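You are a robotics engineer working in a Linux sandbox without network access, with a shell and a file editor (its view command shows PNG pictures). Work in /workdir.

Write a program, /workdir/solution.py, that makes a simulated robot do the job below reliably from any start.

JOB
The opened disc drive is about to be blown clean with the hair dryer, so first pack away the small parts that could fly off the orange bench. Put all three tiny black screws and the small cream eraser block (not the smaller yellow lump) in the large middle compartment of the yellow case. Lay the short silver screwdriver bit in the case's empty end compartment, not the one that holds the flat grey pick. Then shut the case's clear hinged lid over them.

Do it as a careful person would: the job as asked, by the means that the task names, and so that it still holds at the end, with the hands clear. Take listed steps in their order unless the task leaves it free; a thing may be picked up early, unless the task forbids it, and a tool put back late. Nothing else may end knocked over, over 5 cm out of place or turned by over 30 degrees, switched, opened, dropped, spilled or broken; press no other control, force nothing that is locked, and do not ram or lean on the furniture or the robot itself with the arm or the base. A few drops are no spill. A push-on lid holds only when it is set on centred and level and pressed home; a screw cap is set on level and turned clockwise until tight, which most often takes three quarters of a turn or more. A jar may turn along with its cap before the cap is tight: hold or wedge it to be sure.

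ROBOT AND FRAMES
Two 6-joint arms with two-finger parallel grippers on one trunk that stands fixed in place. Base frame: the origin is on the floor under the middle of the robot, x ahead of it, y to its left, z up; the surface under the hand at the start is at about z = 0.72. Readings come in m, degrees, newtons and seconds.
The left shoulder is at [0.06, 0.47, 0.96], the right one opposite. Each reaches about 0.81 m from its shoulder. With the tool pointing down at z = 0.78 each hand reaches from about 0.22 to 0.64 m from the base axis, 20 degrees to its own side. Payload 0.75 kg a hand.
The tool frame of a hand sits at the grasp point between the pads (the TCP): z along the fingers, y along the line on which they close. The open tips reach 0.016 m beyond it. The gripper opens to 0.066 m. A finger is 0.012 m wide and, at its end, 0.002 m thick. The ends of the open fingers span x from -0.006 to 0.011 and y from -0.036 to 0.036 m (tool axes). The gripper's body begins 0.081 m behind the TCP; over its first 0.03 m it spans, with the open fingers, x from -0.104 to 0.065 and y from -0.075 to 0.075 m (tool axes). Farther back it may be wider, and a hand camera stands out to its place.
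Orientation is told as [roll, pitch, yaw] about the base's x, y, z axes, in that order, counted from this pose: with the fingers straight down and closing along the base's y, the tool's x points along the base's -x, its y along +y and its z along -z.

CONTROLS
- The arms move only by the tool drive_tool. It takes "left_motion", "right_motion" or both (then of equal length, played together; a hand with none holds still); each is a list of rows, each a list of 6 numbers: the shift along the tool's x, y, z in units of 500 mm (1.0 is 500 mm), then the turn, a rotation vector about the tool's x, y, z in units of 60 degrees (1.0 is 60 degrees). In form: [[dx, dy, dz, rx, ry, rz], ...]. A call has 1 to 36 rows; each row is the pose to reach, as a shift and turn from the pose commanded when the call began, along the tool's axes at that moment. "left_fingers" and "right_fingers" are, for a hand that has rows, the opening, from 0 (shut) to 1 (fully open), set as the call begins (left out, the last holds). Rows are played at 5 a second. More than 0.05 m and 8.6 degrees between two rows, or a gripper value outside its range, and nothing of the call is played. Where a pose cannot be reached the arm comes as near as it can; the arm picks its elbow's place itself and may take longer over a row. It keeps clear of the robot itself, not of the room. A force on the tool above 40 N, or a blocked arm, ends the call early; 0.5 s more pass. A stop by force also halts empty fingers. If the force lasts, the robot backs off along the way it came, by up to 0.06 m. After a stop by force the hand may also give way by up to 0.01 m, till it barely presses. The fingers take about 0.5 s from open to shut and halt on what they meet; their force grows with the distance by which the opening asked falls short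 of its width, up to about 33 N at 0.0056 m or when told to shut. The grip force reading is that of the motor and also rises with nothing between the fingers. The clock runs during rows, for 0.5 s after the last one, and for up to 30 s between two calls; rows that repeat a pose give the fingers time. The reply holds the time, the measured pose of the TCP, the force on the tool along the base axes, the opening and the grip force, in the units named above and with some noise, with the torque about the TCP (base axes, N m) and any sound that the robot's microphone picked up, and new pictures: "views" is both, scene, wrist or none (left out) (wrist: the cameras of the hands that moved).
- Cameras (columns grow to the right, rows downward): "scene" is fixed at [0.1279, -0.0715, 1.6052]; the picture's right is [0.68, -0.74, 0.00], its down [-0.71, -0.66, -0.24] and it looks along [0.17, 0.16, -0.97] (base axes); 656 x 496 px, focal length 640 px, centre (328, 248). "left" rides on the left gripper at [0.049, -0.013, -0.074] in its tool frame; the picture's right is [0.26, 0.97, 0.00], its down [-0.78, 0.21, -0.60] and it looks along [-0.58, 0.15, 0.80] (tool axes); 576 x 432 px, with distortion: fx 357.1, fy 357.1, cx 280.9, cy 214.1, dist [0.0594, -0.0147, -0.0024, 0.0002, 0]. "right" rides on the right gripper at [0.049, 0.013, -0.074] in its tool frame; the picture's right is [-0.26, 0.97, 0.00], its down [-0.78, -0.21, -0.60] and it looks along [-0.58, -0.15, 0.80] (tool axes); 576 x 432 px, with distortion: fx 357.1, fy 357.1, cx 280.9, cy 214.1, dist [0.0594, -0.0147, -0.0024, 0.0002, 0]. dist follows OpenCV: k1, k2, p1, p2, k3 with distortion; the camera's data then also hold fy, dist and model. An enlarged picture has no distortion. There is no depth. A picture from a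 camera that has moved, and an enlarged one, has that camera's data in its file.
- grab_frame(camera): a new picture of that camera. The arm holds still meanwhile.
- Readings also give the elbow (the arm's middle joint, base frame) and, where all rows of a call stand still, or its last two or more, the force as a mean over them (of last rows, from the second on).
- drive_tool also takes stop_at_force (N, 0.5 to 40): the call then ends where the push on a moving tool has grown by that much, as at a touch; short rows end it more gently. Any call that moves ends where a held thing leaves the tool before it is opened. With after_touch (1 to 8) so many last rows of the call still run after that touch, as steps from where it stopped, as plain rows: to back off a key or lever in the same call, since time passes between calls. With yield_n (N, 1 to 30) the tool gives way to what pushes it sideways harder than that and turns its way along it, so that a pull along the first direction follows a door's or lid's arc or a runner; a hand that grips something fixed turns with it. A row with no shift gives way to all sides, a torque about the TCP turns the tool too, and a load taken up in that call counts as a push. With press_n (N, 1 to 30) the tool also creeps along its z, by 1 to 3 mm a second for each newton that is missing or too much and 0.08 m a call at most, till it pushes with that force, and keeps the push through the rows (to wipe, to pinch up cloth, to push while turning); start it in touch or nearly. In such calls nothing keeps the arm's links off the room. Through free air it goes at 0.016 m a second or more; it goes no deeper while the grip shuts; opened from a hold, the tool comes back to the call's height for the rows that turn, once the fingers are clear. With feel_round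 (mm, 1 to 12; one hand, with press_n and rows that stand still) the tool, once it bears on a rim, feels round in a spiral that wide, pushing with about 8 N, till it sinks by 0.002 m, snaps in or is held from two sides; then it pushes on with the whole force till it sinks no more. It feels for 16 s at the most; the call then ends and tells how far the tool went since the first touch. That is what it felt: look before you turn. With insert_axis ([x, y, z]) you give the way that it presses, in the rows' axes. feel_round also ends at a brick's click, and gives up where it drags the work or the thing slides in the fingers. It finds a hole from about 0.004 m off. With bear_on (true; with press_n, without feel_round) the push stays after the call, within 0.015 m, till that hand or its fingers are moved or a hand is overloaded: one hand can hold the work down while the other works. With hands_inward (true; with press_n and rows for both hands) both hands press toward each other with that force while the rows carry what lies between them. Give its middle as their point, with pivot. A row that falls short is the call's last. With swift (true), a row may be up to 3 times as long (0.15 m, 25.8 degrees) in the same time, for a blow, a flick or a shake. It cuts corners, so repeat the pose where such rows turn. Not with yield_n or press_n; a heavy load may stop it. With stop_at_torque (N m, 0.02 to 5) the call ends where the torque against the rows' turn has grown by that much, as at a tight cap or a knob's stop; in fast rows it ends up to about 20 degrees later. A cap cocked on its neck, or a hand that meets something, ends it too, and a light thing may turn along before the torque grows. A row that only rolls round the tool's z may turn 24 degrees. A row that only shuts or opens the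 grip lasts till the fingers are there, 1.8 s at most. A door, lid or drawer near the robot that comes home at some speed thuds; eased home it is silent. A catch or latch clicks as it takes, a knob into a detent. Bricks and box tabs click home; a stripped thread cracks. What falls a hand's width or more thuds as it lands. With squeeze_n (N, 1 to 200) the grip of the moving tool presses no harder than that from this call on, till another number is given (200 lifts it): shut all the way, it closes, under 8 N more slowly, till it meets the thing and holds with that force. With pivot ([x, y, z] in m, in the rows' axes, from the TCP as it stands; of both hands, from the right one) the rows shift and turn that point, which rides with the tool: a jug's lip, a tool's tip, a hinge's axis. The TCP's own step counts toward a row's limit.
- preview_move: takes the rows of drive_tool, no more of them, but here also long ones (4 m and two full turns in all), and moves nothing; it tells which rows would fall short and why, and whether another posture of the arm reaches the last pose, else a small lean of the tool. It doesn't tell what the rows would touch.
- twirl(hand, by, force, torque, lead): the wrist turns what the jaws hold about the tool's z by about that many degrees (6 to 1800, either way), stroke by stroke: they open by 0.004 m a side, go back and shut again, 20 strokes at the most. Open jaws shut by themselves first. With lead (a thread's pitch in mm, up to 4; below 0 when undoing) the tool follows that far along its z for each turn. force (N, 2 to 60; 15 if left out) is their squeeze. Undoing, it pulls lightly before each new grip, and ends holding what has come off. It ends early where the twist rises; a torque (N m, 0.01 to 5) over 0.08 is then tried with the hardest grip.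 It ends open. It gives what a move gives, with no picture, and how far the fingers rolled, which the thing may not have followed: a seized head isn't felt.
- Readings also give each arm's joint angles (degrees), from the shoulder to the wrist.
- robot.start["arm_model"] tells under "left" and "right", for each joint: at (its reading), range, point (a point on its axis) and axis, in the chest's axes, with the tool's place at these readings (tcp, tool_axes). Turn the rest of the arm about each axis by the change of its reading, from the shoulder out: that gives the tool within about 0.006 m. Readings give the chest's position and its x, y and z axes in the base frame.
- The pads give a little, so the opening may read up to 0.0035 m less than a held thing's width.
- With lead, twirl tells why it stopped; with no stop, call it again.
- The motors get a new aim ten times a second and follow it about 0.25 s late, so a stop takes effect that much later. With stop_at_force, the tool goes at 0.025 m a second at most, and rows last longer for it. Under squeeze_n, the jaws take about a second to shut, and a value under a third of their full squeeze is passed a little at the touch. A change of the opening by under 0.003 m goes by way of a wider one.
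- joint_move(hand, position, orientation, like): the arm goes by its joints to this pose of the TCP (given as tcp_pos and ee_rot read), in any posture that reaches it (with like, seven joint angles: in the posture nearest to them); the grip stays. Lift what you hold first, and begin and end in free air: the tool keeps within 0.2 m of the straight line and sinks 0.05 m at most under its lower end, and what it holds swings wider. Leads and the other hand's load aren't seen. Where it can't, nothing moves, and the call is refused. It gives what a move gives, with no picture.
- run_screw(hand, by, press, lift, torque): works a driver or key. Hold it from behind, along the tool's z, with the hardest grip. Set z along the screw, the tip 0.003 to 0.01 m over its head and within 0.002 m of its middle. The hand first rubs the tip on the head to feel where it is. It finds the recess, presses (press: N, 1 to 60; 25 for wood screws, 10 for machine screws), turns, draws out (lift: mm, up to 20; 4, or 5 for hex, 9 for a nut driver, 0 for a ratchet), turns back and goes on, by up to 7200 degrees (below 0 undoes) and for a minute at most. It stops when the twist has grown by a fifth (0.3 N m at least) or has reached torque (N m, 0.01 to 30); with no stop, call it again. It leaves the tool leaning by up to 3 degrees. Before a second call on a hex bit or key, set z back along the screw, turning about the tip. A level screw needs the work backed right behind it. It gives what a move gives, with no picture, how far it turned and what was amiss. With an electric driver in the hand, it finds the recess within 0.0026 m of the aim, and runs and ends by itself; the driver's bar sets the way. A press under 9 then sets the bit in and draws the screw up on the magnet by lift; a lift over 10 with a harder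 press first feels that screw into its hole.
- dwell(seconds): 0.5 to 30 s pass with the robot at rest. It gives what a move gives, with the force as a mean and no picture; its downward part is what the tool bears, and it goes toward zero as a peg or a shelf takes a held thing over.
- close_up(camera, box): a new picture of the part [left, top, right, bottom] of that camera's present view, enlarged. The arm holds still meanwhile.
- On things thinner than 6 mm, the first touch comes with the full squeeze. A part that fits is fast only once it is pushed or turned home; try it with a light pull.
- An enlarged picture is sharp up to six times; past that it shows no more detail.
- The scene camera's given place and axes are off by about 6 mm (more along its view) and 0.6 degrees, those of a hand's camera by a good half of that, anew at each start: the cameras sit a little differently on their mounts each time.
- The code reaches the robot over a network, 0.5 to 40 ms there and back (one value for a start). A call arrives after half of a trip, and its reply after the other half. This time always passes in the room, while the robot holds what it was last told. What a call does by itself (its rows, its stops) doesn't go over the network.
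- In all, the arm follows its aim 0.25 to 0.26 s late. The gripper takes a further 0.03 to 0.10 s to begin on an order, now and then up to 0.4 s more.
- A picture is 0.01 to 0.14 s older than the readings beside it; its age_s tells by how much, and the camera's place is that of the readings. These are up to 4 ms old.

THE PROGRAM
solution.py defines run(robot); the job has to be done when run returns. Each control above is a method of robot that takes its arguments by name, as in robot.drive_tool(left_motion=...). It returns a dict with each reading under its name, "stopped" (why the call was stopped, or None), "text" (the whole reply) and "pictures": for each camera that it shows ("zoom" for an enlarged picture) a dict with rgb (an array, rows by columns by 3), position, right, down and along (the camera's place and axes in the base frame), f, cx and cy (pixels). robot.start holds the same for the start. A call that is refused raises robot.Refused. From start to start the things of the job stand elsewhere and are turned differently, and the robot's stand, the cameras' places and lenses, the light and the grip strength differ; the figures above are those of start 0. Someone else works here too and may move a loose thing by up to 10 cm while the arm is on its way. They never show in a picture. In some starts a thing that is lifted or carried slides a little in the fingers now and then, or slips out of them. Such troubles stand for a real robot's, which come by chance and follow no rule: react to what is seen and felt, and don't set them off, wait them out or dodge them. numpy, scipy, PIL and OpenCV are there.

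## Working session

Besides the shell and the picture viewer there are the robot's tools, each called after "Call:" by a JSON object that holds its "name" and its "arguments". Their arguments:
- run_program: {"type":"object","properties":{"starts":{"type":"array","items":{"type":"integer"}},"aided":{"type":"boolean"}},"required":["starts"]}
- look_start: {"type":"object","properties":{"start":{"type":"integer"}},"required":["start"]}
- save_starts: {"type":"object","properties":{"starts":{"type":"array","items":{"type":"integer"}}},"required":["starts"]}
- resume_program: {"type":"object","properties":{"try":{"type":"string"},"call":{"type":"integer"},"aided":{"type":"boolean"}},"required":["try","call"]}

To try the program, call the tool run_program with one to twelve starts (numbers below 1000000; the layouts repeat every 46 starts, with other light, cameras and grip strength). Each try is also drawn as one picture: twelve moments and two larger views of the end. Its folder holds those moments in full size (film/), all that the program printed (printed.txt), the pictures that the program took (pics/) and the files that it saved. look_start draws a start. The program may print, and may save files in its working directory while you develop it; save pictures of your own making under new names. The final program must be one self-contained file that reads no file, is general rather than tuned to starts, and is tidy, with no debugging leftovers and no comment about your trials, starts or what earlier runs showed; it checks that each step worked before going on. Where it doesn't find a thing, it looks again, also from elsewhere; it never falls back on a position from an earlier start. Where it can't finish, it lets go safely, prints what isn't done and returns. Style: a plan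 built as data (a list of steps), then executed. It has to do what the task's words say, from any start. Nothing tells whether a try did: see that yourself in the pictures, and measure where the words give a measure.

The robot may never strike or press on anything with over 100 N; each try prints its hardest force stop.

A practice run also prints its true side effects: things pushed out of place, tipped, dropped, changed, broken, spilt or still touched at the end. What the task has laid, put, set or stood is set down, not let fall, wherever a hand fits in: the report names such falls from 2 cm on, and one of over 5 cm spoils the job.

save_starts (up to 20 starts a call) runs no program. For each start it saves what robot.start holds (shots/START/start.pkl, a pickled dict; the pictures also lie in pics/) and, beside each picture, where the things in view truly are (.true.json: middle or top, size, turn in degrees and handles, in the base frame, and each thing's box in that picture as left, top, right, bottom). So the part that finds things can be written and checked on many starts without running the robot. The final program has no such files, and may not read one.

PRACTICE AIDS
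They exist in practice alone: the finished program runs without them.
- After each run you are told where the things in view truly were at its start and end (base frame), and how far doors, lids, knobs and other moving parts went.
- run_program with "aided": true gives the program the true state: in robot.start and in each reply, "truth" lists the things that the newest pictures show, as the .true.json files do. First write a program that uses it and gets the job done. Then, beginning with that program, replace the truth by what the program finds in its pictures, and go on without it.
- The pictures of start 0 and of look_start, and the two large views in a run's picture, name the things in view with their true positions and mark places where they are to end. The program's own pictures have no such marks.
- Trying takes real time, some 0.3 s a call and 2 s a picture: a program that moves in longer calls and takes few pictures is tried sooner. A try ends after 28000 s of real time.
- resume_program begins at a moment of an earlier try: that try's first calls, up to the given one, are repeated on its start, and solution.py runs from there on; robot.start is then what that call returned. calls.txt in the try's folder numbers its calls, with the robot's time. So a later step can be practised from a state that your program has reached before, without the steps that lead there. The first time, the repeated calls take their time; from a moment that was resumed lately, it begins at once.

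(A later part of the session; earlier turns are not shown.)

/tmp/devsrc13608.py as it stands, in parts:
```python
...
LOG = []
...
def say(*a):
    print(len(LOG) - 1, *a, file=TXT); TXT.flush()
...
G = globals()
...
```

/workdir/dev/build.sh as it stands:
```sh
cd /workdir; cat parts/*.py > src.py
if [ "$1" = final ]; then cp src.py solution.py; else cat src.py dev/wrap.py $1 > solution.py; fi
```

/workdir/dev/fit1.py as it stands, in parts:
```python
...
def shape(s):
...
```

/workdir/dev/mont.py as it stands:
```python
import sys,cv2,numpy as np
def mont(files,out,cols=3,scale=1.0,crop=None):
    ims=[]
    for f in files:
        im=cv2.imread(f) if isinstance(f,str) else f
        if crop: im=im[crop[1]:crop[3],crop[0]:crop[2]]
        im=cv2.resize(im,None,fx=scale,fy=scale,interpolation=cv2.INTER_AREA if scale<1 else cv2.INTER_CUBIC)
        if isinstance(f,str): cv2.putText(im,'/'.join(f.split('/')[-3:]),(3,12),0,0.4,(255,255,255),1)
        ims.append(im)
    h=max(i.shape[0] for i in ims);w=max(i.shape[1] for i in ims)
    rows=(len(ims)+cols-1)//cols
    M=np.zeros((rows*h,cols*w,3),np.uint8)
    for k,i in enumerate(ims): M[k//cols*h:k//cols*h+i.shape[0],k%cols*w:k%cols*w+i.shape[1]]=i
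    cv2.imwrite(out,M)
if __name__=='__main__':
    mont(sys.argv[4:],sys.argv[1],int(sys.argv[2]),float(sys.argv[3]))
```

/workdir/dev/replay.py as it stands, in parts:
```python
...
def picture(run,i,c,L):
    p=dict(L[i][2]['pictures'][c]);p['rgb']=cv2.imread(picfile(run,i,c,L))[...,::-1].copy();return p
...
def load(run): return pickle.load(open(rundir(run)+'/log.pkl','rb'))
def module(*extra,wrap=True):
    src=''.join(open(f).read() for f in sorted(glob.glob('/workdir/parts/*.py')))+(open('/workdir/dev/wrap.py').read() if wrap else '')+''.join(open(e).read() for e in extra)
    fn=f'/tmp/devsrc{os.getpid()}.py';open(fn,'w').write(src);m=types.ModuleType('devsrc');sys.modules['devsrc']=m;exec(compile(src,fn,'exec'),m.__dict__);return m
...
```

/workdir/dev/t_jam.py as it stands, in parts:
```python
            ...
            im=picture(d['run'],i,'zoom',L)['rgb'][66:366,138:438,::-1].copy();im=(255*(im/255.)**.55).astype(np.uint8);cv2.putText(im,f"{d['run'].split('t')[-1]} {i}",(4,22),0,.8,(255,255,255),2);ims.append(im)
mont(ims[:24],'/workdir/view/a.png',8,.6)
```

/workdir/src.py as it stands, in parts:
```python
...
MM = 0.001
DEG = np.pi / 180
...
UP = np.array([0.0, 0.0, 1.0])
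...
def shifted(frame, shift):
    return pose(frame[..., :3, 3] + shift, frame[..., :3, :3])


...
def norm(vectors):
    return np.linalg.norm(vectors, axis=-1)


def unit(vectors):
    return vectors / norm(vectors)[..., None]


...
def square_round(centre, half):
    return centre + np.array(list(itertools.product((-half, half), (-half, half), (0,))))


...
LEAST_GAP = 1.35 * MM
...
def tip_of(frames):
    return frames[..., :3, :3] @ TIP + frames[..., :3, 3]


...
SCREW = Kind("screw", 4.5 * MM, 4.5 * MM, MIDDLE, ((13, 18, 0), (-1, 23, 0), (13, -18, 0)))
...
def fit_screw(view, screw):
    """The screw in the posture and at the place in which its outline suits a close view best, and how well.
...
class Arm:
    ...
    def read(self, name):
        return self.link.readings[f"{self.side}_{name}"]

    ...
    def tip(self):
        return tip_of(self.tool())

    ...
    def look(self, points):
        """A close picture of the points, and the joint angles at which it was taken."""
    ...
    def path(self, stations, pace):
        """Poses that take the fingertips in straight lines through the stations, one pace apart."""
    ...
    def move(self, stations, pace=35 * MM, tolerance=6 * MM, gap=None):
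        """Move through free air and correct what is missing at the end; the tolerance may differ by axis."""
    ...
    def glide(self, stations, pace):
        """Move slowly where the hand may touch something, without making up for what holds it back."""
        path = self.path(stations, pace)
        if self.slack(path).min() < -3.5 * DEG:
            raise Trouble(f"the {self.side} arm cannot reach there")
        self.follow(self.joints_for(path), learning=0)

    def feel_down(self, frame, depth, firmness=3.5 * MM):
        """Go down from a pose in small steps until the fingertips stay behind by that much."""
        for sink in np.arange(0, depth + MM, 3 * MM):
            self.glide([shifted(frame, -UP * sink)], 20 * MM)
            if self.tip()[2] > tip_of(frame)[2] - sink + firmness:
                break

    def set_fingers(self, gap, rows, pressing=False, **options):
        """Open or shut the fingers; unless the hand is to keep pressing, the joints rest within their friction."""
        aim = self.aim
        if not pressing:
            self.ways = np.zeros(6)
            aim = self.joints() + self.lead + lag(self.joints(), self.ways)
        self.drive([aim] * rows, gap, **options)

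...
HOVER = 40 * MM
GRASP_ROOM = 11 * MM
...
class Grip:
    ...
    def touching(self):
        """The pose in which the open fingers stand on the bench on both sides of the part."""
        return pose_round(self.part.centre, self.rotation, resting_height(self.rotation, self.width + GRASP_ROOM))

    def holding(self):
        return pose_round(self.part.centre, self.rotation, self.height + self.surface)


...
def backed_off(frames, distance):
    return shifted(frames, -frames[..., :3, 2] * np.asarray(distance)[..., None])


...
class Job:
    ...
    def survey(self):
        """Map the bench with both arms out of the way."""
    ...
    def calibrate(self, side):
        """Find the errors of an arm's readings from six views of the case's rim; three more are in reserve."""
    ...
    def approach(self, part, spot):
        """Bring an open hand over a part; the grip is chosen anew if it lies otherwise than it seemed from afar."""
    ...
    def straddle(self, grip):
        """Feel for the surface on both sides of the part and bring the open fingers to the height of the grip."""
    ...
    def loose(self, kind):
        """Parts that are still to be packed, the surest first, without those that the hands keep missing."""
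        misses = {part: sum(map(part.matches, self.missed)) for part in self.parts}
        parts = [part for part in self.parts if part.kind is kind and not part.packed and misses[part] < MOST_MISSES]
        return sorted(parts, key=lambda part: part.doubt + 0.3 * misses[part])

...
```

```bash
cd /workdir && cat > dev/g13.py <<'E'

_leanings = leanings
def trial(robot):
    job = Job(robot); job.survey(); job.calibrate('left'); job.calibrate('right')
    rng = np.random.default_rng(int(abs(job.room.case[0, 3]) * 1e6))
    part = None; used = []
    def see(arm, part):
        view, _ = arm.look(square_round(part.centre, 20 * MM))
        return fit_screw(view, part)
    for n in range(60):
        if len(LOG) > 1100: break
        try:
            if part is None:
                if n: job.survey()
                ps = sorted((p for p in job.loose(SCREW) if p.doubt < .42 and not p.in_case and not any(norm(p.centre - u) < 8 * MM for u in used)), key=lambda p: p.doubt)
                if not ps: break
                part = ps[0]
            job.tried = job.tried[-1:] if rng.random() < .5 else []
            mode = 'press' if rng.random() < .4 else 'float'
            def lean(yaws):
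                y, p, r, c = _leanings(yaws)
                return y, p, r, c + (((p - 20 * DEG) / (3 * DEG)) ** 2 if mode == 'press' and sys._getframe(1).f_code.co_name == 'plan_grip' else 0)
            G['leanings'] = lean
            try: grip = job.approach(part, SCREW.spots[0])
            except Trouble: job.missed.append(part); raise
            finally: G['leanings'] = _leanings
            arm = grip.arm; part = grip.part
            if not part.upright: used.append(part.centre); part = None; continue
            if abs(grip.pitch - 20 * DEG) > 6 * DEG: mode = 'float'
            job.straddle(grip)
            floor = tip_of(grip.holding())[2] - grip.height
            R = grip.rotation; hx = unit(R[:, 0] * [1, 1, 0]); hy = unit(R[:, 1] * [1, 1, 0])
            last = None
            for cyc in range(9):
                lat = rng.uniform(-3.2, 3.2) * MM
                if mode == 'float':
                    arm.move([shifted(grip.holding(), hy * lat + UP * rng.uniform(-1.1, 1.3) * MM)], 3 * MM, np.array([1.5, 1.5, 1.0]) * MM)
                else:
                    t = shifted(grip.touching(), hy * lat - hx * np.sign(R[2, 0]) * rng.uniform(1.5, 4) * MM)
                    arm.move([shifted(t, UP * 4 * MM)], 3 * MM, np.array([1.5, 1.5, 2.5]) * MM)
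                    arm.feel_down(t, 6 * MM, 2.5 * MM)
                s2, like = see(arm, grip.part)
                there = like > .6 and s2.upright and abs((s2.centre - arm.tip()) @ hy) < 6.5 * MM
                if last: say('TRY', repr(dict(last, there=bool(there), like2=round(like, 2), moved=(np.array([hx, hy]) @ (s2.centre - grip.part.centre) / MM).round(1).tolist())))
                if not there: part = None; break
                part = s2
                if cyc == 8: break
                k = len(LOG) - 1; t0 = arm.tip(); why = ''
                try: arm.set_fingers(LEAST_GAP, 3, mode == 'press', squeeze_n=200)
                except Trouble as t: why = str(t)[-90:]
                t1 = arm.tip()
                last = dict(k=k, mode=mode, cyc=cyc, side=arm.side, pitch=round(grip.pitch / DEG), roll=round(grip.roll / DEG), h=round(float(t0[2] - floor) / MM, 2), surface=round(float(grip.surface) / MM, 1),
                            off=(np.array([hx, hy]) @ (s2.centre - t0) / MM).round(2).tolist(), d=(np.array([hx, hy, UP]) @ (t1 - t0) / MM).round(2).tolist(), like=round(like, 2),
                            gap=round(arm.read('finger_gap') / MM, 1), force=arm.read('finger_force'), why=why, heard=job.link.readings.get('heard'))
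                if last['force'] < 1.2 or last['force'] > 8: arm.look(square_round(part.centre, 25 * MM))
                grip = replace(grip, part=replace(grip.part, centre=grip.part.centre + hy * ((t1 - grip.part.centre) @ hy)))
                arm.set_fingers(grip.width + GRASP_ROOM, 2, True, squeeze_n=200)
            arm.glide([backed_off(grip.holding(), HOVER)], 10 * MM)
        except Trouble:
            part = None
E
bash dev/build.sh dev/g13.py
```

```text
(no output)
```

Call:
{"name": "run_program", "arguments": {"starts": [149,124,142,143,144,103], "aided": true}}

```text
start 149: the program ran to its end; ended at 920 s after 826 calls; force stops 2, the hardest at 40 N; side effects: none; picture: runs/048_start149/film.png
truly, at the start (base frame, m): screw case middle well top [0.475, -0.072, 0.723], turned -90.0 degrees; eraser middle [0.43, 0.124, 0.723], turned 30.0 degrees; driver bit middle [0.45, 0.079, 0.723], turned 126.0 degrees; screw case near well top [0.433, -0.072, 0.723], turned -90.0 degrees; clear case lid middle [0.48, -0.126, 0.774], turned to 110.0 degrees (shut 0.0, open 180.0); screw case middle [0.48, -0.07, 0.729], turned -90.0 degrees; prying pick middle [0.524, -0.055, 0.724], turned -90.0 degrees; hair dryer cord middle [0.593, -0.253, 0.726]; mains tester middle [0.722, -0.211, 0.727], turned 5.0 degrees; test lead middle [0.607, 0.325, 0.73]; flat screwdriver middle [0.765, -0.221, 0.729], turned 11.0 degrees; red meter plug middle [0.651, 0.316, 0.758], turned -102.0 degrees; network plug middle [0.603, 0.356, 0.724], turned -137.0 degrees
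truly, at the end (base frame, m): screw case middle well top [0.475, -0.072, 0.723], turned -90.0 degrees; eraser middle [0.43, 0.124, 0.723], turned 30.0 degrees; driver bit middle [0.45, 0.079, 0.723], turned 126.0 degrees; screw case near well top [0.433, -0.072, 0.723], turned -90.0 degrees; clear case lid middle [0.48, -0.126, 0.774], turned to 110.0 degrees (shut 0.0, open 180.0); floor fan vanes middle [0.283, -0.664, 0.99], turned to 0.0 degrees (shut 0.0, open 180.0); network plug middle [0.603, 0.356, 0.724], turned -137.0 degrees; test lead middle [0.607, 0.325, 0.73]; hair dryer cord middle [0.593, -0.253, 0.726]
truly, parts that move: clear case lid turns from 0 (shut) to 180 (open) degrees: 110 at the start, 110 to 110 on the way, 110 at the end; near memory clip turns from 0 (shut) to 4 (open) degrees: 0 at the start, 0 to 0 on the way, 0 at the end; black laptop lid turns from 0 (shut) to 125 (open) degrees: -0 at the start, -0 to -0 on the way, -0 at the end; laser sled slides from 0 (shut) to 16 (open) mm: 0 at the start, 0 to 0 on the way, 0 at the end; far memory clip turns from 0 (shut) to 4 (open) degrees: 0 at the start, 0 to 0 on the way, 0 at the end; drive spindle turns from 0 (shut) to 360 (open) degrees: -0 at the start, -0 to -0 on the way, -0 at the end; disc tray slides from 0 (shut) to 95 (open) mm: 0 at the start, 0 to 0 on the way, 0 at the end; zero knob turns from -90 (shut) to 90 (open) degrees: -0 at the start, -0 to -0 on the way, -0 at the end

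start 124: the program ran to its end; ended at 1291 s after 1129 calls; force stops 1, the hardest at 40 N; side effects: none; picture: runs/048_start124/film.png
truly, at the start (base frame, m): laptop screw middle [0.414, 0.153, 0.723], turned 88.0 degrees; screw case middle well top [0.375, -0.072, 0.723], turned -90.0 degrees; laptop screw middle [0.441, -0.315, 0.723], turned -100.0 degrees; eraser middle [0.349, 0.143, 0.723], turned -124.0 degrees; driver bit middle [0.421, 0.054, 0.723], turned 17.0 degrees; screw case near well top [0.333, -0.072, 0.723], turned -90.0 degrees; clear case lid middle [0.38, -0.126, 0.774], turned to 110.0 degrees (shut 0.0, open 180.0); hair dryer cord middle [0.493, -0.253, 0.726]; screw case middle [0.38, -0.07, 0.729], turned -90.0 degrees; prying pick middle [0.424, -0.055, 0.724], turned -90.0 degrees; mains tester middle [0.623, -0.211, 0.727], turned 5.0 degrees; flat screwdriver middle [0.665, -0.221, 0.729], turned 12.0 degrees; near memory clip middle [0.617, -0.038, 0.748], turned to 0.0 degrees (shut 0.0, open 4.0); test lead middle [0.507, 0.325, 0.73]; network plug middle [0.503, 0.356, 0.724], turned -137.0 degrees; memory module middle [0.651, -0.03, 0.746], turned -85.0 degrees
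truly, at the end (base frame, m): laptop screw middle [0.428, 0.147, 0.722], turned -83.0 degrees; screw case middle well top [0.375, -0.072, 0.723], turned -90.0 degrees; laptop screw middle [0.29, 0.018, 0.723], turned 17.0 degrees; eraser middle [0.349, 0.143, 0.723], turned -124.0 degrees; driver bit middle [0.421, 0.054, 0.723], turned 17.0 degrees; clear case lid middle [0.38, -0.126, 0.774], turned to 110.0 degrees (shut 0.0, open 180.0); screw case middle [0.38, -0.07, 0.729], turned -90.0 degrees; prying pick middle [0.424, -0.055, 0.724], turned -90.0 degrees; hair dryer cord middle [0.493, -0.253, 0.726]; near memory clip middle [0.617, -0.038, 0.748], turned to 0.0 degrees (shut 0.0, open 4.0); network plug middle [0.503, 0.356, 0.724], turned -137.0 degrees; test lead middle [0.507, 0.325, 0.73]; black laptop lid middle [0.645, -0.019, 0.723], turned to -0.0 degrees (shut 0.0, open 125.0); opened laptop middle [0.646, -0.019, 0.74], turned -85.0 degrees; memory module middle [0.651, -0.03, 0.746], turned -85.0 degrees; mains tester middle [0.623, -0.211, 0.727], turned 5.0 degrees
truly, parts that move: clear case lid turns from 0 (shut) to 180 (open) degrees: 110 at the start, 110 to 110 on the way, 110 at the end; near memory clip turns from 0 (shut) to 4 (open) degrees: 0 at the start, 0 to 0 on the way, 0 at the end; zero knob turns from -90 (shut) to 90 (open) degrees: -0 at the start, -0 to -0 on the way, -0 at the end; black laptop lid turns from 0 (shut) to 125 (open) degrees: -0 at the start, -0 to -0 on the way, -0 at the end; far memory clip turns from 0 (shut) to 4 (open) degrees: 0 at the start, 0 to 0 on the way, 0 at the end; laser sled slides from 0 (shut) to 16 (open) mm: 0 at the start, 0 to 0 on the way, 0 at the end; silver laptop lid turns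 from 0 (shut) to 130 (open) degrees: -0 at the start, -0 to -0 on the way, -0 at the end; tweezer arm turns from 0 (shut) to 3 (open) degrees: -0 at the start, -0 to -0 on the way, -0 at the end

start 142: the program ran to its end; ended at 366 s after 324 calls; force stops 0; side effects: none; picture: runs/048_start142/film.png
truly, at the start (base frame, m): laptop screw middle [0.413, 0.194, 0.723], turned 124.0 degrees; screw case middle well top [0.475, -0.072, 0.723], turned -90.0 degrees; laptop screw middle [0.441, -0.003, 0.723], turned -63.0 degrees; laptop screw middle [0.377, -0.168, 0.723], turned -155.0 degrees; eraser middle [0.486, 0.129, 0.723], turned -120.0 degrees; driver bit middle [0.383, 0.098, 0.723], turned -8.0 degrees; screw case near well top [0.433, -0.072, 0.723], turned -90.0 degrees; clear case lid middle [0.48, -0.126, 0.774], turned to 110.0 degrees (shut 0.0, open 180.0); screw case middle [0.48, -0.07, 0.729], turned -90.0 degrees; prying pick middle [0.524, -0.055, 0.724], turned -90.0 degrees; hair dryer cord middle [0.593, -0.253, 0.726]; test lead middle [0.607, 0.325, 0.73]; red meter plug middle [0.651, 0.316, 0.758], turned -102.0 degrees; network plug middle [0.603, 0.356, 0.724], turned -137.0 degrees; zero knob middle [0.704, 0.308, 0.755], turned to -0.0 degrees (shut -90.0, open 90.0); range dial middle [0.687, 0.352, 0.756], turned to -0.0 degrees (shut 0.0, open 330.0)
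truly, at the end (base frame, m): laptop screw middle [0.393, 0.174, 0.722], turned 137.0 degrees; screw case middle well top [0.475, -0.072, 0.723], turned -90.0 degrees; laptop screw middle [0.482, -0.022, 0.722], turned -134.0 degrees; laptop screw middle [0.378, -0.167, 0.722], turned -161.0 degrees; eraser middle [0.486, 0.129, 0.723], turned -120.0 degrees; driver bit middle [0.383, 0.098, 0.723], turned -8.0 degrees; screw case near well top [0.433, -0.072, 0.723], turned -90.0 degrees; clear case lid middle [0.48, -0.126, 0.774], turned to 110.0 degrees (shut 0.0, open 180.0); floor fan vanes middle [0.283, -0.664, 0.99], turned to 0.0 degrees (shut 0.0, open 180.0); network plug middle [0.603, 0.356, 0.724], turned -137.0 degrees; test lead middle [0.607, 0.325, 0.73]; hair dryer cord middle [0.593, -0.253, 0.726]; red meter plug middle [0.651, 0.316, 0.758], turned -102.0 degrees
truly, parts that move: clear case lid turns from 0 (shut) to 180 (open) degrees: 110 at the start, 110 to 110 on the way, 110 at the end; zero knob turns from -90 (shut) to 90 (open) degrees: -0 at the start, -0 to -0 on the way, -0 at the end; range dial turns from 0 (shut) to 330 (open) degrees: -0 at the start, -0 to -0 on the way, -0 at the end; black laptop lid turns from 0 (shut) to 125 (open) degrees: -0 at the start, -0 to -0 on the way, -0 at the end; far memory clip turns from 0 (shut) to 4 (open) degrees: 0 at the start, 0 to 0 on the way, 0 at the end; laser sled slides from 0 (shut) to 16 (open) mm: 0 at the start, 0 to 0 on the way, 0 at the end; floor fan vanes turns from 0 (shut) to 180 (open) degrees: 0 at the start, 0 to 0 on the way, 0 at the end

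start 143: the program ran to its end; ended at 353 s after 267 calls; force stops 0; side effects: none; picture: runs/048_start143/film.png
truly, at the start (base frame, m): laptop screw middle [0.453, 0.063, 0.723], turned 111.0 degrees; screw case middle well top [0.492, -0.033, 0.723], turned -45.0 degrees; laptop screw middle [0.399, 0.065, 0.723], turned 38.0 degrees; eraser middle [0.447, 0.091, 0.723], turned -136.0 degrees; driver bit middle [0.339, -0.122, 0.723], turned -91.0 degrees; screw case near well top [0.463, -0.062, 0.723], turned -45.0 degrees; clear case lid middle [0.535, -0.068, 0.774], turned to 110.0 degrees (shut 0.0, open 180.0); prying pick middle [0.515, 0.013, 0.724], turned -45.0 degrees; screw case middle [0.495, -0.028, 0.729], turned -45.0 degrees; red meter plug middle [0.343, 0.366, 0.758], turned -57.0 degrees; test lead middle [0.306, 0.341, 0.73]; near memory clip middle [0.64, 0.162, 0.748], turned to 0.0 degrees (shut 0.0, open 4.0); laser sled middle [0.601, 0.297, 0.76], slid to 0.0 (shut 0.0, open 0.016); zero knob middle [0.386, 0.398, 0.755], turned to -0.0 degrees (shut -90.0, open 90.0); memory module middle [0.659, 0.192, 0.746], turned -40.0 degrees; opened laptop middle [0.647, 0.196, 0.74], turned -40.0 degrees
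truly, at the end (base frame, m): laptop screw middle [0.466, 0.074, 0.722], turned -165.0 degrees; screw case middle well top [0.492, -0.033, 0.723], turned -45.0 degrees; laptop screw middle [0.433, -0.151, 0.722], turned 90.0 degrees; eraser middle [0.447, 0.091, 0.723], turned -136.0 degrees; driver bit middle [0.339, -0.122, 0.723], turned -91.0 degrees; screw case near well top [0.463, -0.062, 0.723], turned -45.0 degrees; clear case lid middle [0.535, -0.068, 0.774], turned to 110.1 degrees (shut 0.0, open 180.0); range dial middle [0.343, 0.417, 0.756], turned to -0.0 degrees (shut 0.0, open 330.0); red meter plug middle [0.343, 0.366, 0.758], turned -57.0 degrees; test lead middle [0.349, 0.439, 0.748]; zero knob middle [0.386, 0.398, 0.755], turned to -0.0 degrees (shut -90.0, open 90.0); network plug middle [0.28, 0.36, 0.724], turned -92.0 degrees; test lead middle [0.306, 0.341, 0.73]; multimeter middle [0.375, 0.435, 0.737], turned -57.0 degrees; white network cable middle [0.223, 0.481, 0.736]; white usb lead middle [0.227, 0.481, 0.734]
truly, parts that move: clear case lid turns from 0 (shut) to 180 (open) degrees: 110 at the start, 110 to 110.1 on the way, 110.1 at the end; near memory clip turns from 0 (shut) to 4 (open) degrees: 0 at the start, 0 to 0 on the way, 0 at the end; laser sled slides from 0 (shut) to 16 (open) mm: 0 at the start, 0 to 0 on the way, 0 at the end; zero knob turns from -90 (shut) to 90 (open) degrees: -0 at the start, -0 to -0 on the way, -0 at the end; range dial turns from 0 (shut) to 330 (open) degrees: -0 at the start, -0 to -0 on the way, -0 at the end; black laptop lid turns from 0 (shut) to 125 (open) degrees: -0 at the start, -0 to -0 on the way, -0 at the end; far memory clip turns from 0 (shut) to 4 (open) degrees: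 0 at the start, 0 to 0 on the way, 0 at the end

start 144: the program ran to its end; ended at 1122 s after 998 calls; force stops 0; side effects: none; picture: runs/048_start144/film.png
truly, at the start (base frame, m): laptop screw middle [0.512, 0.123, 0.723], turned 157.0 degrees; screw case middle well top [0.475, -0.072, 0.723], turned -90.0 degrees; laptop screw middle [0.402, 0.103, 0.723], turned -42.0 degrees; eraser middle [0.51, 0.074, 0.723], turned -66.0 degrees; driver bit middle [0.32, 0.119, 0.723], turned 34.0 degrees; screw case near well top [0.433, -0.072, 0.723], turned -90.0 degrees; clear case lid middle [0.48, -0.126, 0.774], turned to 110.0 degrees (shut 0.0, open 180.0); hair dryer cord middle [0.593, -0.253, 0.726]; flat screwdriver middle [0.765, -0.221, 0.729], turned 11.0 degrees; mains tester middle [0.722, -0.211, 0.727], turned 5.0 degrees; screw case middle [0.48, -0.07, 0.729], turned -90.0 degrees; rosin lump middle [0.692, -0.443, 0.744], turned -90.0 degrees; prying pick middle [0.524, -0.055, 0.724], turned -90.0 degrees; solder coil middle [0.721, -0.467, 0.746], turned -90.0 degrees; silver laptop lid middle [0.727, -0.461, 0.738], turned to -0.0 degrees (shut 0.0, open 130.0); tweezer arm middle [0.736, -0.464, 0.745], turned to -0.0 degrees (shut 0.0, open 3.0)
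truly, at the end (base frame, m): laptop screw middle [0.519, 0.112, 0.722], turned -153.0 degrees; screw case middle well top [0.475, -0.072, 0.723], turned -90.0 degrees; laptop screw middle [0.414, 0.102, 0.722], turned -105.0 degrees; eraser middle [0.51, 0.074, 0.723], turned -66.0 degrees; driver bit middle [0.32, 0.119, 0.723], turned 34.0 degrees; screw case near well top [0.433, -0.072, 0.723], turned -90.0 degrees; clear case lid middle [0.48, -0.126, 0.774], turned to 110.0 degrees (shut 0.0, open 180.0); floor fan vanes middle [0.283, -0.664, 0.99], turned to 0.0 degrees (shut 0.0, open 180.0); network plug middle [0.603, 0.356, 0.724], turned -137.0 degrees; test lead middle [0.607, 0.325, 0.73]; hair dryer cord middle [0.593, -0.253, 0.726]; red meter plug middle [0.651, 0.316, 0.758], turned -102.0 degrees; black meter plug middle [0.668, 0.396, 0.758], turned -102.0 degrees; white network cable middle [0.648, 0.482, 0.736]
truly, parts that move: clear case lid turns from 0 (shut) to 180 (open) degrees: 110 at the start, 110 to 110 on the way, 110 at the end; silver laptop lid turns from 0 (shut) to 130 (open) degrees: -0 at the start, -0 to -0 on the way, -0 at the end; tweezer arm turns from 0 (shut) to 3 (open) degrees: -0 at the start, -0 to -0 on the way, -0 at the end; near memory clip turns from 0 (shut) to 4 (open) degrees: 0 at the start, 0 to 0 on the way, 0 at the end; black laptop lid turns from 0 (shut) to 125 (open) degrees: -0 at the start, -0 to -0 on the way, -0 at the end; laser sled slides from 0 (shut) to 16 (open) mm: 0 at the start, 0 to 0 on the way, 0 at the end; far memory clip turns from 0 (shut) to 4 (open) degrees: 0 at the start, 0 to 0 on the way, 0 at the end; zero knob turns from -90 (shut) to 90 (open) degrees: -0 at the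 start, -0 to -0 on the way, -0 at the end

start 103: the program ran to its end; ended at 1047 s after 949 calls; force stops 0; side effects: screw on the floor; screw on the floor; picture: runs/048_start103/film.png
truly, at the start (base frame, m): screw case middle well top [0.475, -0.072, 0.723], turned -90.0 degrees; eraser middle [0.43, 0.124, 0.723], turned 30.0 degrees; driver bit middle [0.45, 0.079, 0.723], turned 126.0 degrees; screw case near well top [0.433, -0.072, 0.723], turned -90.0 degrees; clear case lid middle [0.48, -0.126, 0.774], turned to 110.0 degrees (shut 0.0, open 180.0); screw case middle [0.48, -0.07, 0.729], turned -90.0 degrees; prying pick middle [0.524, -0.055, 0.724], turned -90.0 degrees; hair dryer cord middle [0.593, -0.253, 0.726]; test lead middle [0.607, 0.325, 0.73]; mains tester middle [0.722, -0.211, 0.727], turned 5.0 degrees; flat screwdriver middle [0.765, -0.221, 0.729], turned 11.0 degrees; red meter plug middle [0.651, 0.316, 0.758], turned -102.0 degrees; network plug middle [0.603, 0.356, 0.724], turned -137.0 degrees
truly, at the end (base frame, m): screw case middle well top [0.475, -0.072, 0.723], turned -90.0 degrees; eraser middle [0.43, 0.124, 0.723], turned 30.0 degrees; driver bit middle [0.45, 0.079, 0.723], turned 126.0 degrees; screw case near well top [0.433, -0.072, 0.723], turned -90.0 degrees; clear case lid middle [0.48, -0.126, 0.774], turned to 110.0 degrees (shut 0.0, open 180.0); floor fan vanes middle [0.283, -0.664, 0.99], turned to 0.0 degrees (shut 0.0, open 180.0); network plug middle [0.603, 0.356, 0.724], turned -137.0 degrees; test lead middle [0.607, 0.325, 0.73]; hair dryer cord middle [0.593, -0.253, 0.726]
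truly, parts that move: clear case lid turns from 0 (shut) to 180 (open) degrees: 110 at the start, 110 to 110 on the way, 110 at the end; near memory clip turns from 0 (shut) to 4 (open) degrees: 0 at the start, 0 to 0 on the way, 0 at the end; black laptop lid turns from 0 (shut) to 125 (open) degrees: -0 at the start, -0 to -0 on the way, -0 at the end; far memory clip turns from 0 (shut) to 4 (open) degrees: 0 at the start, 0 to 0 on the way, 0 at the end; laser sled slides from 0 (shut) to 16 (open) mm: 0 at the start, 0 to 0 on the way, 0 at the end; drive spindle turns from 0 (shut) to 360 (open) degrees: -0 at the start, -0 to -0 on the way, -0 at the end; zero knob turns from -90 (shut) to 90 (open) degrees: -0 at the start, -0 to -0 on the way, -0 at the end; silver laptop lid turns from 0 (shut) to 130 (open) degrees: -0 at the start, -0 to -0 on the way, -0 at the end
```

```bash
cd /workdir; cat > dev/t_g13.py <<'E'
import sys,glob,numpy as np,os
R=[]
for pat in sys.argv[1:]:
  for f in sorted(glob.glob(f'/workdir/runs/{pat}/dev.txt')):
    for l in open(f):
        if ' TRY ' in l: R.append(dict(eval(l.split(' TRY ')[1]),run=f.split('/')[-2]))
for d in R: d['ok']=d['there'] or 1.2<d['force']
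if __name__=='__main__':
    print(len(R))
    for d in R:
        if not d['there'] or d['why']: print(d['run'][9:],d['k'],d['mode'],d['cyc'],d['pitch'],d['roll'],'h',d['h'],'off',d['off'],'d',d['d'],d['gap'],d['force'],d['why'][:30],d['heard'] or '',d['like2'],d['moved'])
    for mode in sorted({d['mode'] for d in R}):
        Q=[d for d in R if d['mode']==mode];ok=np.array([d['ok'] for d in Q]);print(mode,len(Q),(~ok).sum())
        for name,v,st in (('h',[d['h'] for d in Q],.5),('lat',[abs(d['off'][1]) for d in Q],.5),('x',[d['off'][0] for d in Q],1)):
            v=np.array(v);print('  ',name,*[f'{a:.1f}:{(~ok[k]).sum()}/{k.sum()}' for a in np.arange(-8,9,st) if (k:=(v>=a)&(v<a+st)).any()])
E
python dev/t_g13.py '048*'
```

```text
374
103 69 float 2 0 0 h 2.4 off [-0.11, -2.37] d [-0.16, 0.07, 0.19] 1.8 4.7   0.73 [-0.1, 1.0]
103 99 press 0 20 -10 h 2.74 off [1.11, 1.63] d [1.21, -0.09, -1.21] 1.8 3.0   0.56 [0.1, 0.1]
103 446 float 4 -10 0 h 1.09 off [3.37, -0.13] d [-0.9, -0.45, 0.08] 1.8 0.0  thud 0.26 [0.3, 3.7]
103 653 press 4 20 -5 h 1.96 off [2.99, 2.56] d [0.15, -0.38, -0.1] 13.5 0.0   0.4 [3.4, 0.7]
103 774 float 5 -5 5 h 3.79 off [-1.05, -1.71] d [-0.22, 1.42, 0.2] 2.1 0.0  thud, thud 0.11 [1.5, -5.4]
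103 860 press 1 20 0 h 1.28 off [5.25, -3.36] d [0.23, -0.75, -0.0] 1.0 0.2   0.13 [-2.1, -4.0]
124 119 float 1 0 0 h 4.64 off [-0.2, -3.58] d [-0.71, 0.52, 1.44] 2.0 0.1 at 40 N (the readings are from  0.94 [1.1, -0.0]
124 206 float 7 0 0 h 4.42 off [0.26, 1.71] d [-0.63, -0.53, 0.11] 2.0 0.0 w 3 (right hand): the held thi  0.09 [-3.9, 1.7]
124 495 float 0 0 0 h 3.62 off [-0.83, -2.67] d [-1.16, 0.08, 1.42] 2.0 0.0   0.4 [1.7, -4.0]
124 659 float 1 0 0 h 2.4 off [1.01, 1.53] d [0.95, 0.02, -0.0] 2.0 0.0   0.1 [1.5, 5.5]
124 765 float 4 0 0 h 3.35 off [-1.32, -3.42] d [-0.96, 0.04, 0.11] 2.5 0.0   0.85 [0.3, 0.5]
124 954 float 2 0 0 h 3.4 off [-0.84, -0.75] d [-0.42, 0.03, 0.03] 2.0 2.9   0.82 [0.7, 0.3]
124 995 float 2 0 0 h 4.01 off [-0.72, -0.65] d [-0.05, 0.1, 0.79] 2.0 3.4   0.81 [-1.4, -0.1]
124 1120 press 1 20 0 h 1.32 off [5.77, -0.06] d [0.35, 3.71, 0.18] 1.8 0.7   0.58 [3.2, -3.7]
142 124 float 2 -15 0 h 4.2 off [1.87, 0.44] d [-0.36, 1.26, 0.91] 0.3 0.1   0.04 [-2.6, -3.1]
142 197 press 5 20 0 h 1.3 off [2.66, -3.44] d [-0.14, -2.88, 0.08] 1.9 0.1   0.32 [-0.2, -3.7]
142 267 float 6 0 0 h 4.82 off [-0.13, -3.41] d [-0.68, -0.89, 1.2] 1.9 0.1   0.81 [-1.1, -0.2]
143 58 float 0 -5 0 h 4.01 off [1.09, 0.41] d [-0.01, 0.7, 1.92] 1.9 0.2   0.12 [0.6, -5.0]
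143 216 press 1 20 0 h 1.3 off [1.13, -2.75] d [0.0, 0.05, 0.03] 1.1 0.7   0.0 [-4.9, 2.8]
144 278 float 3 -10 0 h 1.18 off [0.28, 1.97] d [-0.39, 0.16, 0.72] 1.8 2.7 ow 3 (left hand): the held thi  0.9 [-0.7, 0.4]
144 282 float 4 -10 0 h 1.88 off [-0.36, 0.06] d [-0.17, -0.14, 0.4] 2.2 0.1   0.9 [-0.3, 0.6]
144 443 float 7 -10 0 h 4.2 off [5.6, -2.68] d [-0.62, 0.15, 0.0] 1.6 0.0   0.44 [5.7, -0.0]
144 686 press 6 20 0 h 1.3 off [7.61, 2.93] d [0.43, -2.06, 0.22] 1.6 0.3   0.42 [-2.6, -3.1]
144 739 float 4 0 0 h 3.76 off [-0.68, 2.19] d [0.14, 0.0, 0.1] 0.8 0.0   0.0 [2.3, 3.9]
144 804 press 5 20 0 h 1.62 off [5.37, 1.94] d [-0.01, -1.06, -0.01] 1.6 2.4   0.44 [-1.8, -3.9]
144 865 float 1 35 -5 h 3.44 off [-0.82, -2.95] d [-0.29, -0.13, 0.18] 2.1 0.0   0.37 [4.9, -0.6]
149 98 press 6 20 0 h 1.24 off [6.74, 1.06] d [0.25, 0.21, 0.02] 1.9 1.4   0.62 [4.5, 0.3]
149 132 float 0 -5 0 h 3.5 off [1.1, 0.35] d [-0.23, 0.62, -0.14] 2.2 0.1   0.88 [0.6, -0.1]
149 257 float 6 -5 0 h 4.38 off [0.15, 3.32] d [0.38, -0.07, -1.13] 1.8 3.3   0.83 [-0.1, -0.1]
149 290 press 0 20 0 h 1.69 off [0.73, -2.42] d [-0.27, 2.75, 0.13] 0.8 0.0 at 40 N (the readings are from  0.04 [-0.4, -0.5]
149 327 float 0 -5 0 h 1.53 off [-0.16, -3.4] d [-0.8, 0.69, 0.26] 1.9 2.7   0.85 [0.3, -0.3]
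149 357 float 0 -5 0 h 2.83 off [1.12, 3.14] d [-0.23, -0.21, 0.4] 0.0 23.9   0.09 [-0.2, -4.5]
149 491 float 0 -5 0 h 1.91 off [0.5, 2.92] d [-0.19, -0.32, 0.1] 1.8 4.6   0.85 [0.6, -0.4]
149 604 float 2 -5 0 h 1.7 off [-0.89, -2.11] d [-1.02, 0.1, 0.8] 1.8 3.4   0.82 [-1.2, -0.2]
149 644 float 1 -5 0 h 5.02 off [0.58, 2.31] d [-0.77, -0.58, -0.14] 2.2 0.1 w 3 (right hand): the held thi  0.82 [-1.0, -0.6]
149 649 float 2 -5 0 h 4.33 off [-1.12, -2.13] d [-1.37, 0.57, 1.18] 1.8 4.1   0.83 [-1.5, -0.4]
149 690 float 2 -5 0 h 3.42 off [-0.43, 0.77] d [-0.39, -0.25, 0.1] 1.8 3.7   0.87 [-0.3, -0.3]
149 734 float 2 10 0 h 3.31 off [-2.24, -2.61] d [-0.0, -0.71, -0.49] 1.9 0.0   0.22 [0.0, -5.7]
float 234 15
   h 0.0:0/1 0.5:0/2 1.0:1/9 1.5:1/18 2.0:1/26 2.5:0/49 3.0:3/55 3.5:4/43 4.0:4/24 4.5:1/4 5.0:0/1 5.5:0/1 6.0:0/1
   lat 0.0:5/48 0.5:0/32 1.0:0/28 1.5:3/32 2.0:1/34 2.5:4/25 3.0:2/22 3.5:0/10 4.0:0/2 4.5:0/1
   x -4.0:0/1 -3.0:1/10 -2.0:2/45 -1.0:5/89 0.0:1/59 1.0:4/20 2.0:0/6 3.0:1/2 4.0:0/1 5.0:1/1
press 140 7
   h 1.0:5/98 1.5:2/25 2.0:0/3 2.5:0/10 3.0:0/1 3.5:0/1 4.0:0/2
   lat 0.0:1/25 0.5:0/13 1.0:0/18 1.5:0/19 2.0:1/21 2.5:3/13 3.0:2/16 3.5:0/4 4.0:0/7 4.5:0/2 5.0:0/1 5.5:0/1
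   x -5.0:0/1 -4.0:0/2 -3.0:0/1 -2.0:0/4 -1.0:0/20 0.0:1/20 1.0:1/32 2.0:2/30 3.0:0/11 4.0:0/9 5.0:2/5 6.0:0/2 7.0:1/3
```

```bash
cd /workdir && cat > dev/t_g13p.py <<'E'
import sys;sys.path.insert(0,'/workdir/dev')
from t_g13 import R
from replay import *
from mont import mont
ims=[];C={}
for d in R:
    if not d['ok'] and d['like2']<.7:
        L=C.get(d['run']) or C.setdefault(d['run'],load(d['run']))
        pair=[]
        for k in (d['k'],d['k']+2):
            im=picture(d['run'],k,'zoom',L)['rgb'][...,::-1].copy();h,w=im.shape[:2];im=cv2.resize(im[h//8:-h//8,w//5:-w//5],(260,244))
            im=np.clip(255*(im/255.)**.7,0,255).astype(np.uint8);pair.append(im)
        im=np.hstack(pair);cv2.putText(im,f"{d['run'][9:]} {d['k']} {d['mode']} p{d['pitch']} h{d['h']} {d['off']} g{d['gap']}/{d['force']}",(3,14),0,.5,(255,255,255));ims.append(im)
mont(ims,'/workdir/view/a.png',3,1);print(len(ims))
E
python dev/t_g13p.py '048*'
```

```text
18
```

View /workdir/view/a.png

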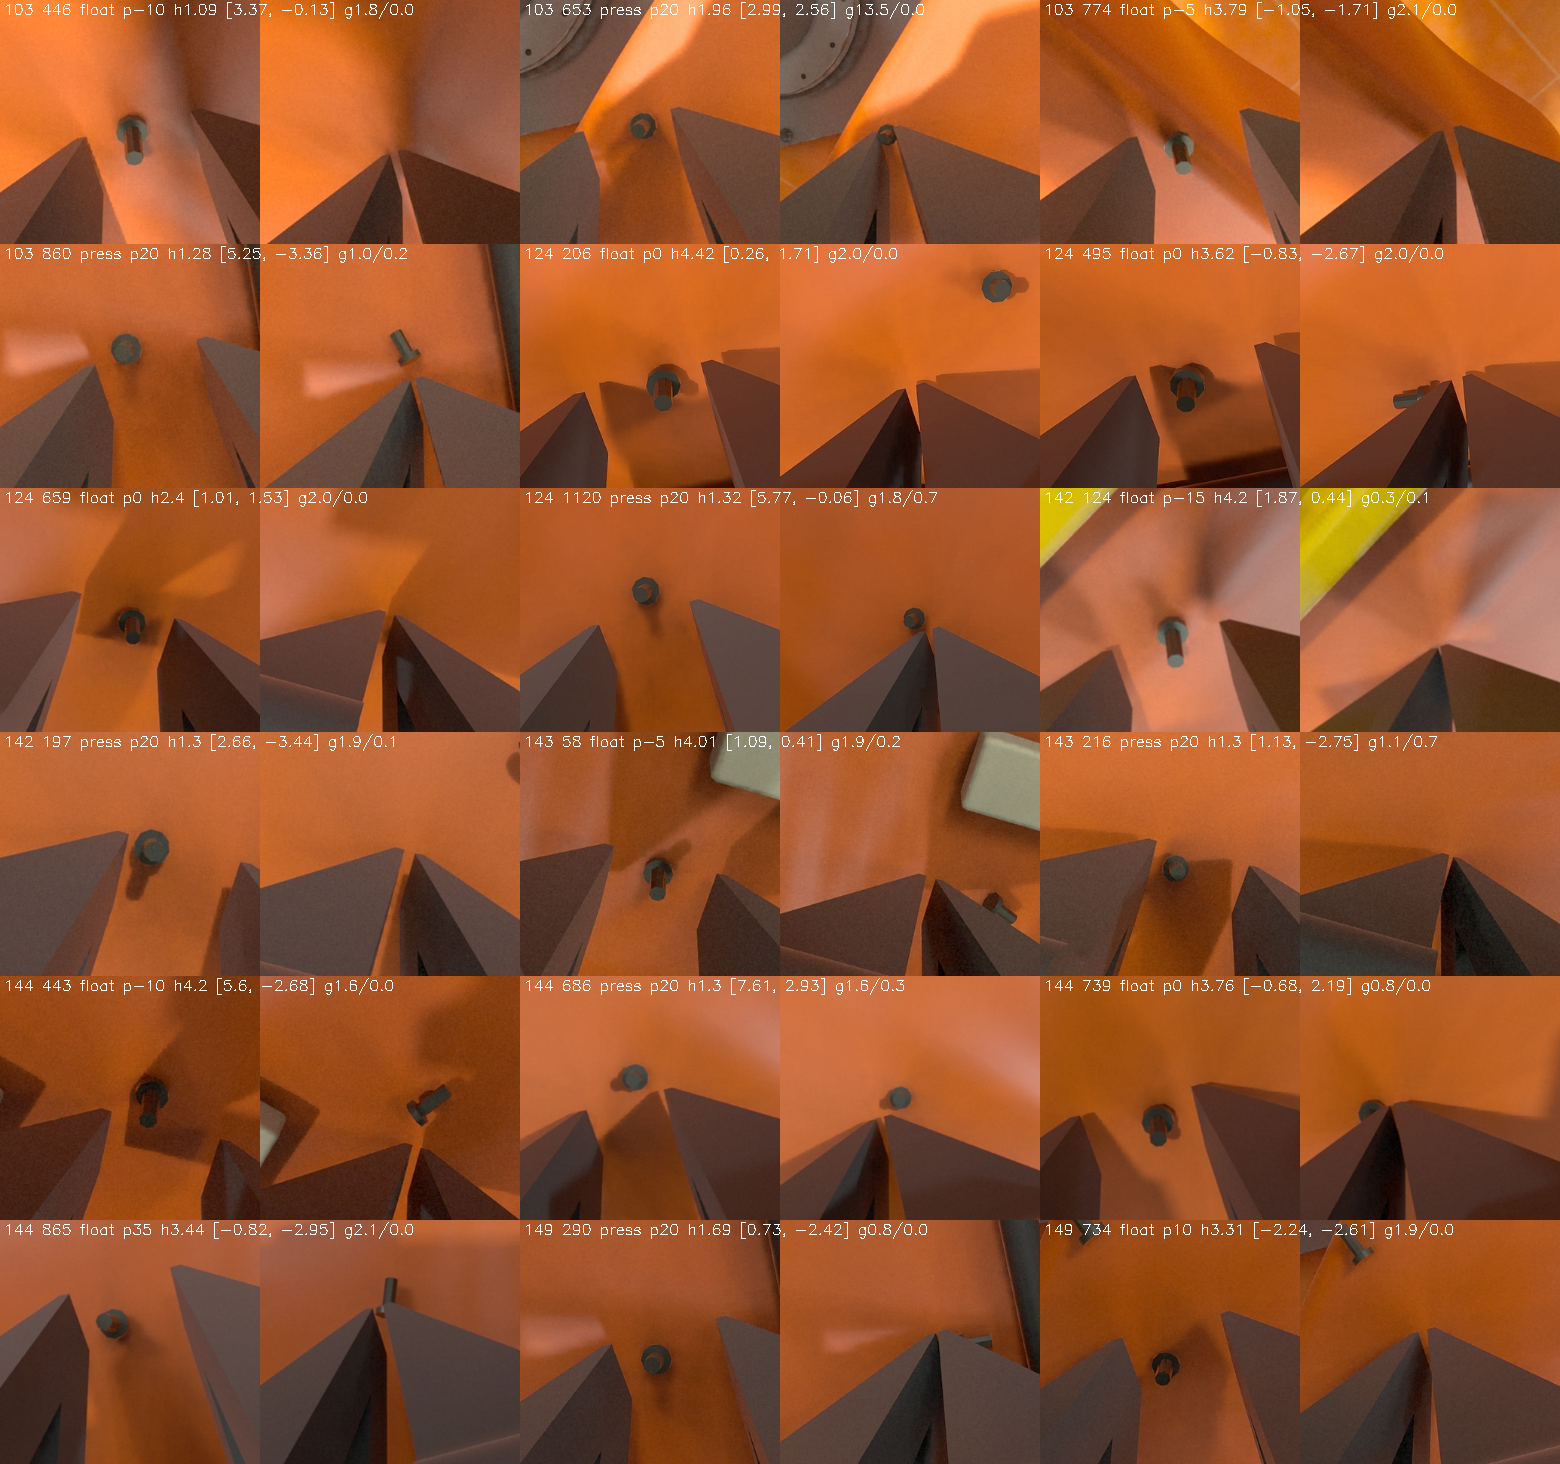

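```bash
cd /workdir && python - <<'E'
import pickle,numpy as np
R=pickle.load(open('/tmp/R.pkl','rb'))
R=[r for r in R if r['up']]
for r in R:
    r['two']=r['seq'][0][0]>4
    r['bad']=(not r['ok']) and (np.linalg.norm(r['moved'])>4) and not (r['seq'][0][1] in (2,3,4,5) and not r['two'])
    r['jam']=any(f>22 and g<1.5 for g,f in r['seq'][:1+r['two']])
for name,Q in (('flat',[r for r in R if abs(r['pitch'])<=10]),('pitched',[r for r in R if abs(r['pitch'])>10])):
    for c in ('rise','rise1'):
        v=np.array([r[c] for r in Q]);b=np.array([r['bad'] for r in Q]);j=np.array([r['jam'] for r in Q]);u=np.array([r['rise1']-r['rise']>.9 for r in Q])
        print(name,c,*[f'{a:.1f}:{b[k].sum()},j{j[k].sum()},u{u[k].sum()}/{k.sum()}' for a in np.arange(-1,9,.4) if (k:=(v>=a-.01)&(v<a+.39)).any()])
    v=np.array([abs(r['off'][1]) for r in Q]);print(name,'lat',*[f'{a:.1f}:{b[k].sum()}/{k.sum()}' for a in np.arange(0,9,.4) if (k:=(v>=a)&(v<a+.4)).any()])
    for s in 'lr':print(s,sum(r['bad'] for r in Q if r['side']==s),sum(r['side']==s for r in Q))
from collections import Counter
print(sorted((k,sum(r['bad'] for r in R if r['run']==k),n) for k,n in Counter(r['run'] for r in R).items() if n>10))
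E
python - <<'E'
import sys;sys.path.insert(0,'/workdir/dev');sys.argv=['','048*']
from t_g13 import *
for mode in ('float','press'):
    Q=[d for d in R if d['mode']==mode]
    v=np.array([d['h'] if mode=='float' else d['off'][0] for d in Q]);st=.5 if mode=='float' else 1
    for a in np.arange(-5,8,st):
        q=[d for d,x in zip(Q,v) if a<=x<a+st]
        if q: print(mode,a,len(q),'head',sum(d['gap']>2.7 and d['force']>1 for d in q),'jam',sum(d['force']>12 and d['gap']<1.5 for d in q),'held',sum(1.2<d['force'] for d in q),'up',sum(d['d'][2]>.9 for d in q),'dz',np.round(np.mean([d['d'][2] for d in q]),2),'dy',np.round(np.std([d['d'][1] for d in q]),2),'stop',sum(bool(d['why']) for d in q))
E
```

```text
flat rise -0.2:0,j1,u0/1 0.2:0,j0,u0/6 0.6:0,j0,u0/3 1.0:0,j0,u0/15 1.4:0,j1,u3/75 1.8:2,j3,u7/216 2.2:4,j4,u4/244 2.6:6,j6,u3/184 3.0:2,j3,u1/112 3.4:1,j2,u1/41 3.8:0,j0,u0/9 4.2:0,j0,u0/13 5.8:0,j0,u0/1
flat rise1 -0.2:0,j0,u0/1 0.2:0,j0,u0/8 0.6:0,j1,u0/9 1.0:0,j0,u0/24 1.4:0,j2,u0/67 1.8:3,j2,u0/153 2.2:2,j3,u0/215 2.6:5,j3,u4/214 3.0:4,j6,u1/129 3.4:1,j0,u5/63 3.8:0,j2,u5/18 4.2:0,j0,u2/12 4.6:0,j1,u2/6 6.2:0,j0,u0/1
flat lat 0.0:8/557 0.4:6/285 0.8:1/74 1.2:0/3 1.6:0/1
l 4 517
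r 11 403
pitched rise -0.2:0,j0,u1/15 0.2:2,j1,u3/10 0.6:2,j1,u0/20 1.0:2,j2,u2/23 1.4:2,j0,u1/44 1.8:1,j0,u5/34 2.2:0,j0,u2/11 2.6:4,j0,u3/13 3.0:0,j0,u0/6 3.4:0,j0,u0/2 3.8:0,j0,u0/1 4.2:0,j0,u0/2 5.0:1,j0,u0/1
pitched rise1 -1.0:0,j0,u0/1 -0.6:0,j1,u0/3 -0.2:0,j0,u0/11 0.2:0,j1,u0/10 0.6:1,j0,u1/18 1.0:1,j0,u1/15 1.4:1,j1,u0/35 1.8:2,j1,u0/27 2.2:3,j0,u2/23 2.6:0,j0,u1/8 3.0:0,j0,u3/12 3.4:2,j0,u1/6 3.8:0,j0,u3/6 4.2:1,j0,u1/1 4.6:1,j0,u1/1 5.0:0,j0,u2/2 5.4:1,j0,u0/1 7.4:1,j0,u1/1
pitched lat 0.0:9/108 0.4:4/60 0.8:1/14
l 0 9
r 14 173
[('043/103', np.int64(2), 55), ('043/111', 3, 90), ('043/121', 1, 98), ('043/122', np.int64(2), 85), ('043/93', np.int64(3), 35), ('043/97', np.int64(0), 94), ('044/103', np.int64(3), 30), ('044/111', np.int64(3), 84), ('044/121', 2, 90), ('044/122', 1, 81), ('044/301', 0, 91), ('044/97', np.int64(0), 87)]
float 0.0 1 head 0 jam 0 held 0 up 1 dz 1.09 dy 0.0 stop 0
float 0.5 2 head 0 jam 0 held 1 up 0 dz 0.46 dy 0.14 stop 0
float 1.0 9 head 3 jam 0 held 8 up 0 dz 0.15 dy 0.35 stop 1
float 1.5 18 head 0 jam 0 held 12 up 1 dz 0.3 dy 0.41 stop 0
float 2.0 26 head 0 jam 1 held 20 up 1 dz 0.18 dy 0.39 stop 0
float 2.5 49 head 0 jam 1 held 33 up 2 dz 0.15 dy 0.33 stop 0
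float 3.0 55 head 0 jam 1 held 42 up 3 dz 0.15 dy 0.31 stop 0
float 3.5 43 head 0 jam 0 held 31 up 3 dz 0.12 dy 0.37 stop 0
float 4.0 24 head 0 jam 0 held 14 up 4 dz 0.24 dy 0.43 stop 1
float 4.5 4 head 0 jam 0 held 1 up 2 dz 0.65 dy 0.57 stop 1
float 5.0 1 head 0 jam 0 held 0 up 0 dz -0.14 dy 0.0 stop 1
float 5.5 1 head 0 jam 0 held 0 up 0 dz -0.3 dy 0.0 stop 0
float 6.0 1 head 0 jam 0 held 0 up 0 dz -0.95 dy 0.0 stop 0
press -5 1 head 1 jam 0 held 1 up 0 dz 0.2 dy 0.0 stop 0
press -4 2 head 1 jam 0 held 2 up 0 dz -0.86 dy 1.12 stop 0
press -3 1 head 0 jam 0 held 1 up 0 dz 0.8 dy 0.0 stop 0
press -2 4 head 1 jam 0 held 2 up 0 dz -0.22 dy 1.64 stop 0
press -1 20 head 4 jam 0 held 18 up 1 dz -0.03 dy 1.38 stop 0
press 0 20 head 7 jam 0 held 18 up 0 dz -0.05 dy 1.2 stop 1
press 1 32 head 7 jam 1 held 28 up 0 dz -0.14 dy 1.45 stop 0
press 2 30 head 5 jam 1 held 19 up 0 dz -0.12 dy 1.43 stop 0
press 3 11 head 0 jam 0 held 10 up 1 dz 0.11 dy 1.13 stop 0
press 4 9 head 0 jam 0 held 5 up 0 dz 0.1 dy 1.48 stop 0
press 5 5 head 1 jam 0 held 3 up 0 dz -0.01 dy 1.82 stop 0
press 6 2 head 0 jam 0 held 1 up 0 dz -0.02 dy 1.27 stop 0
press 7 3 head 1 jam 0 held 2 up 0 dz 0.01 dy 0.79 stop 0
```

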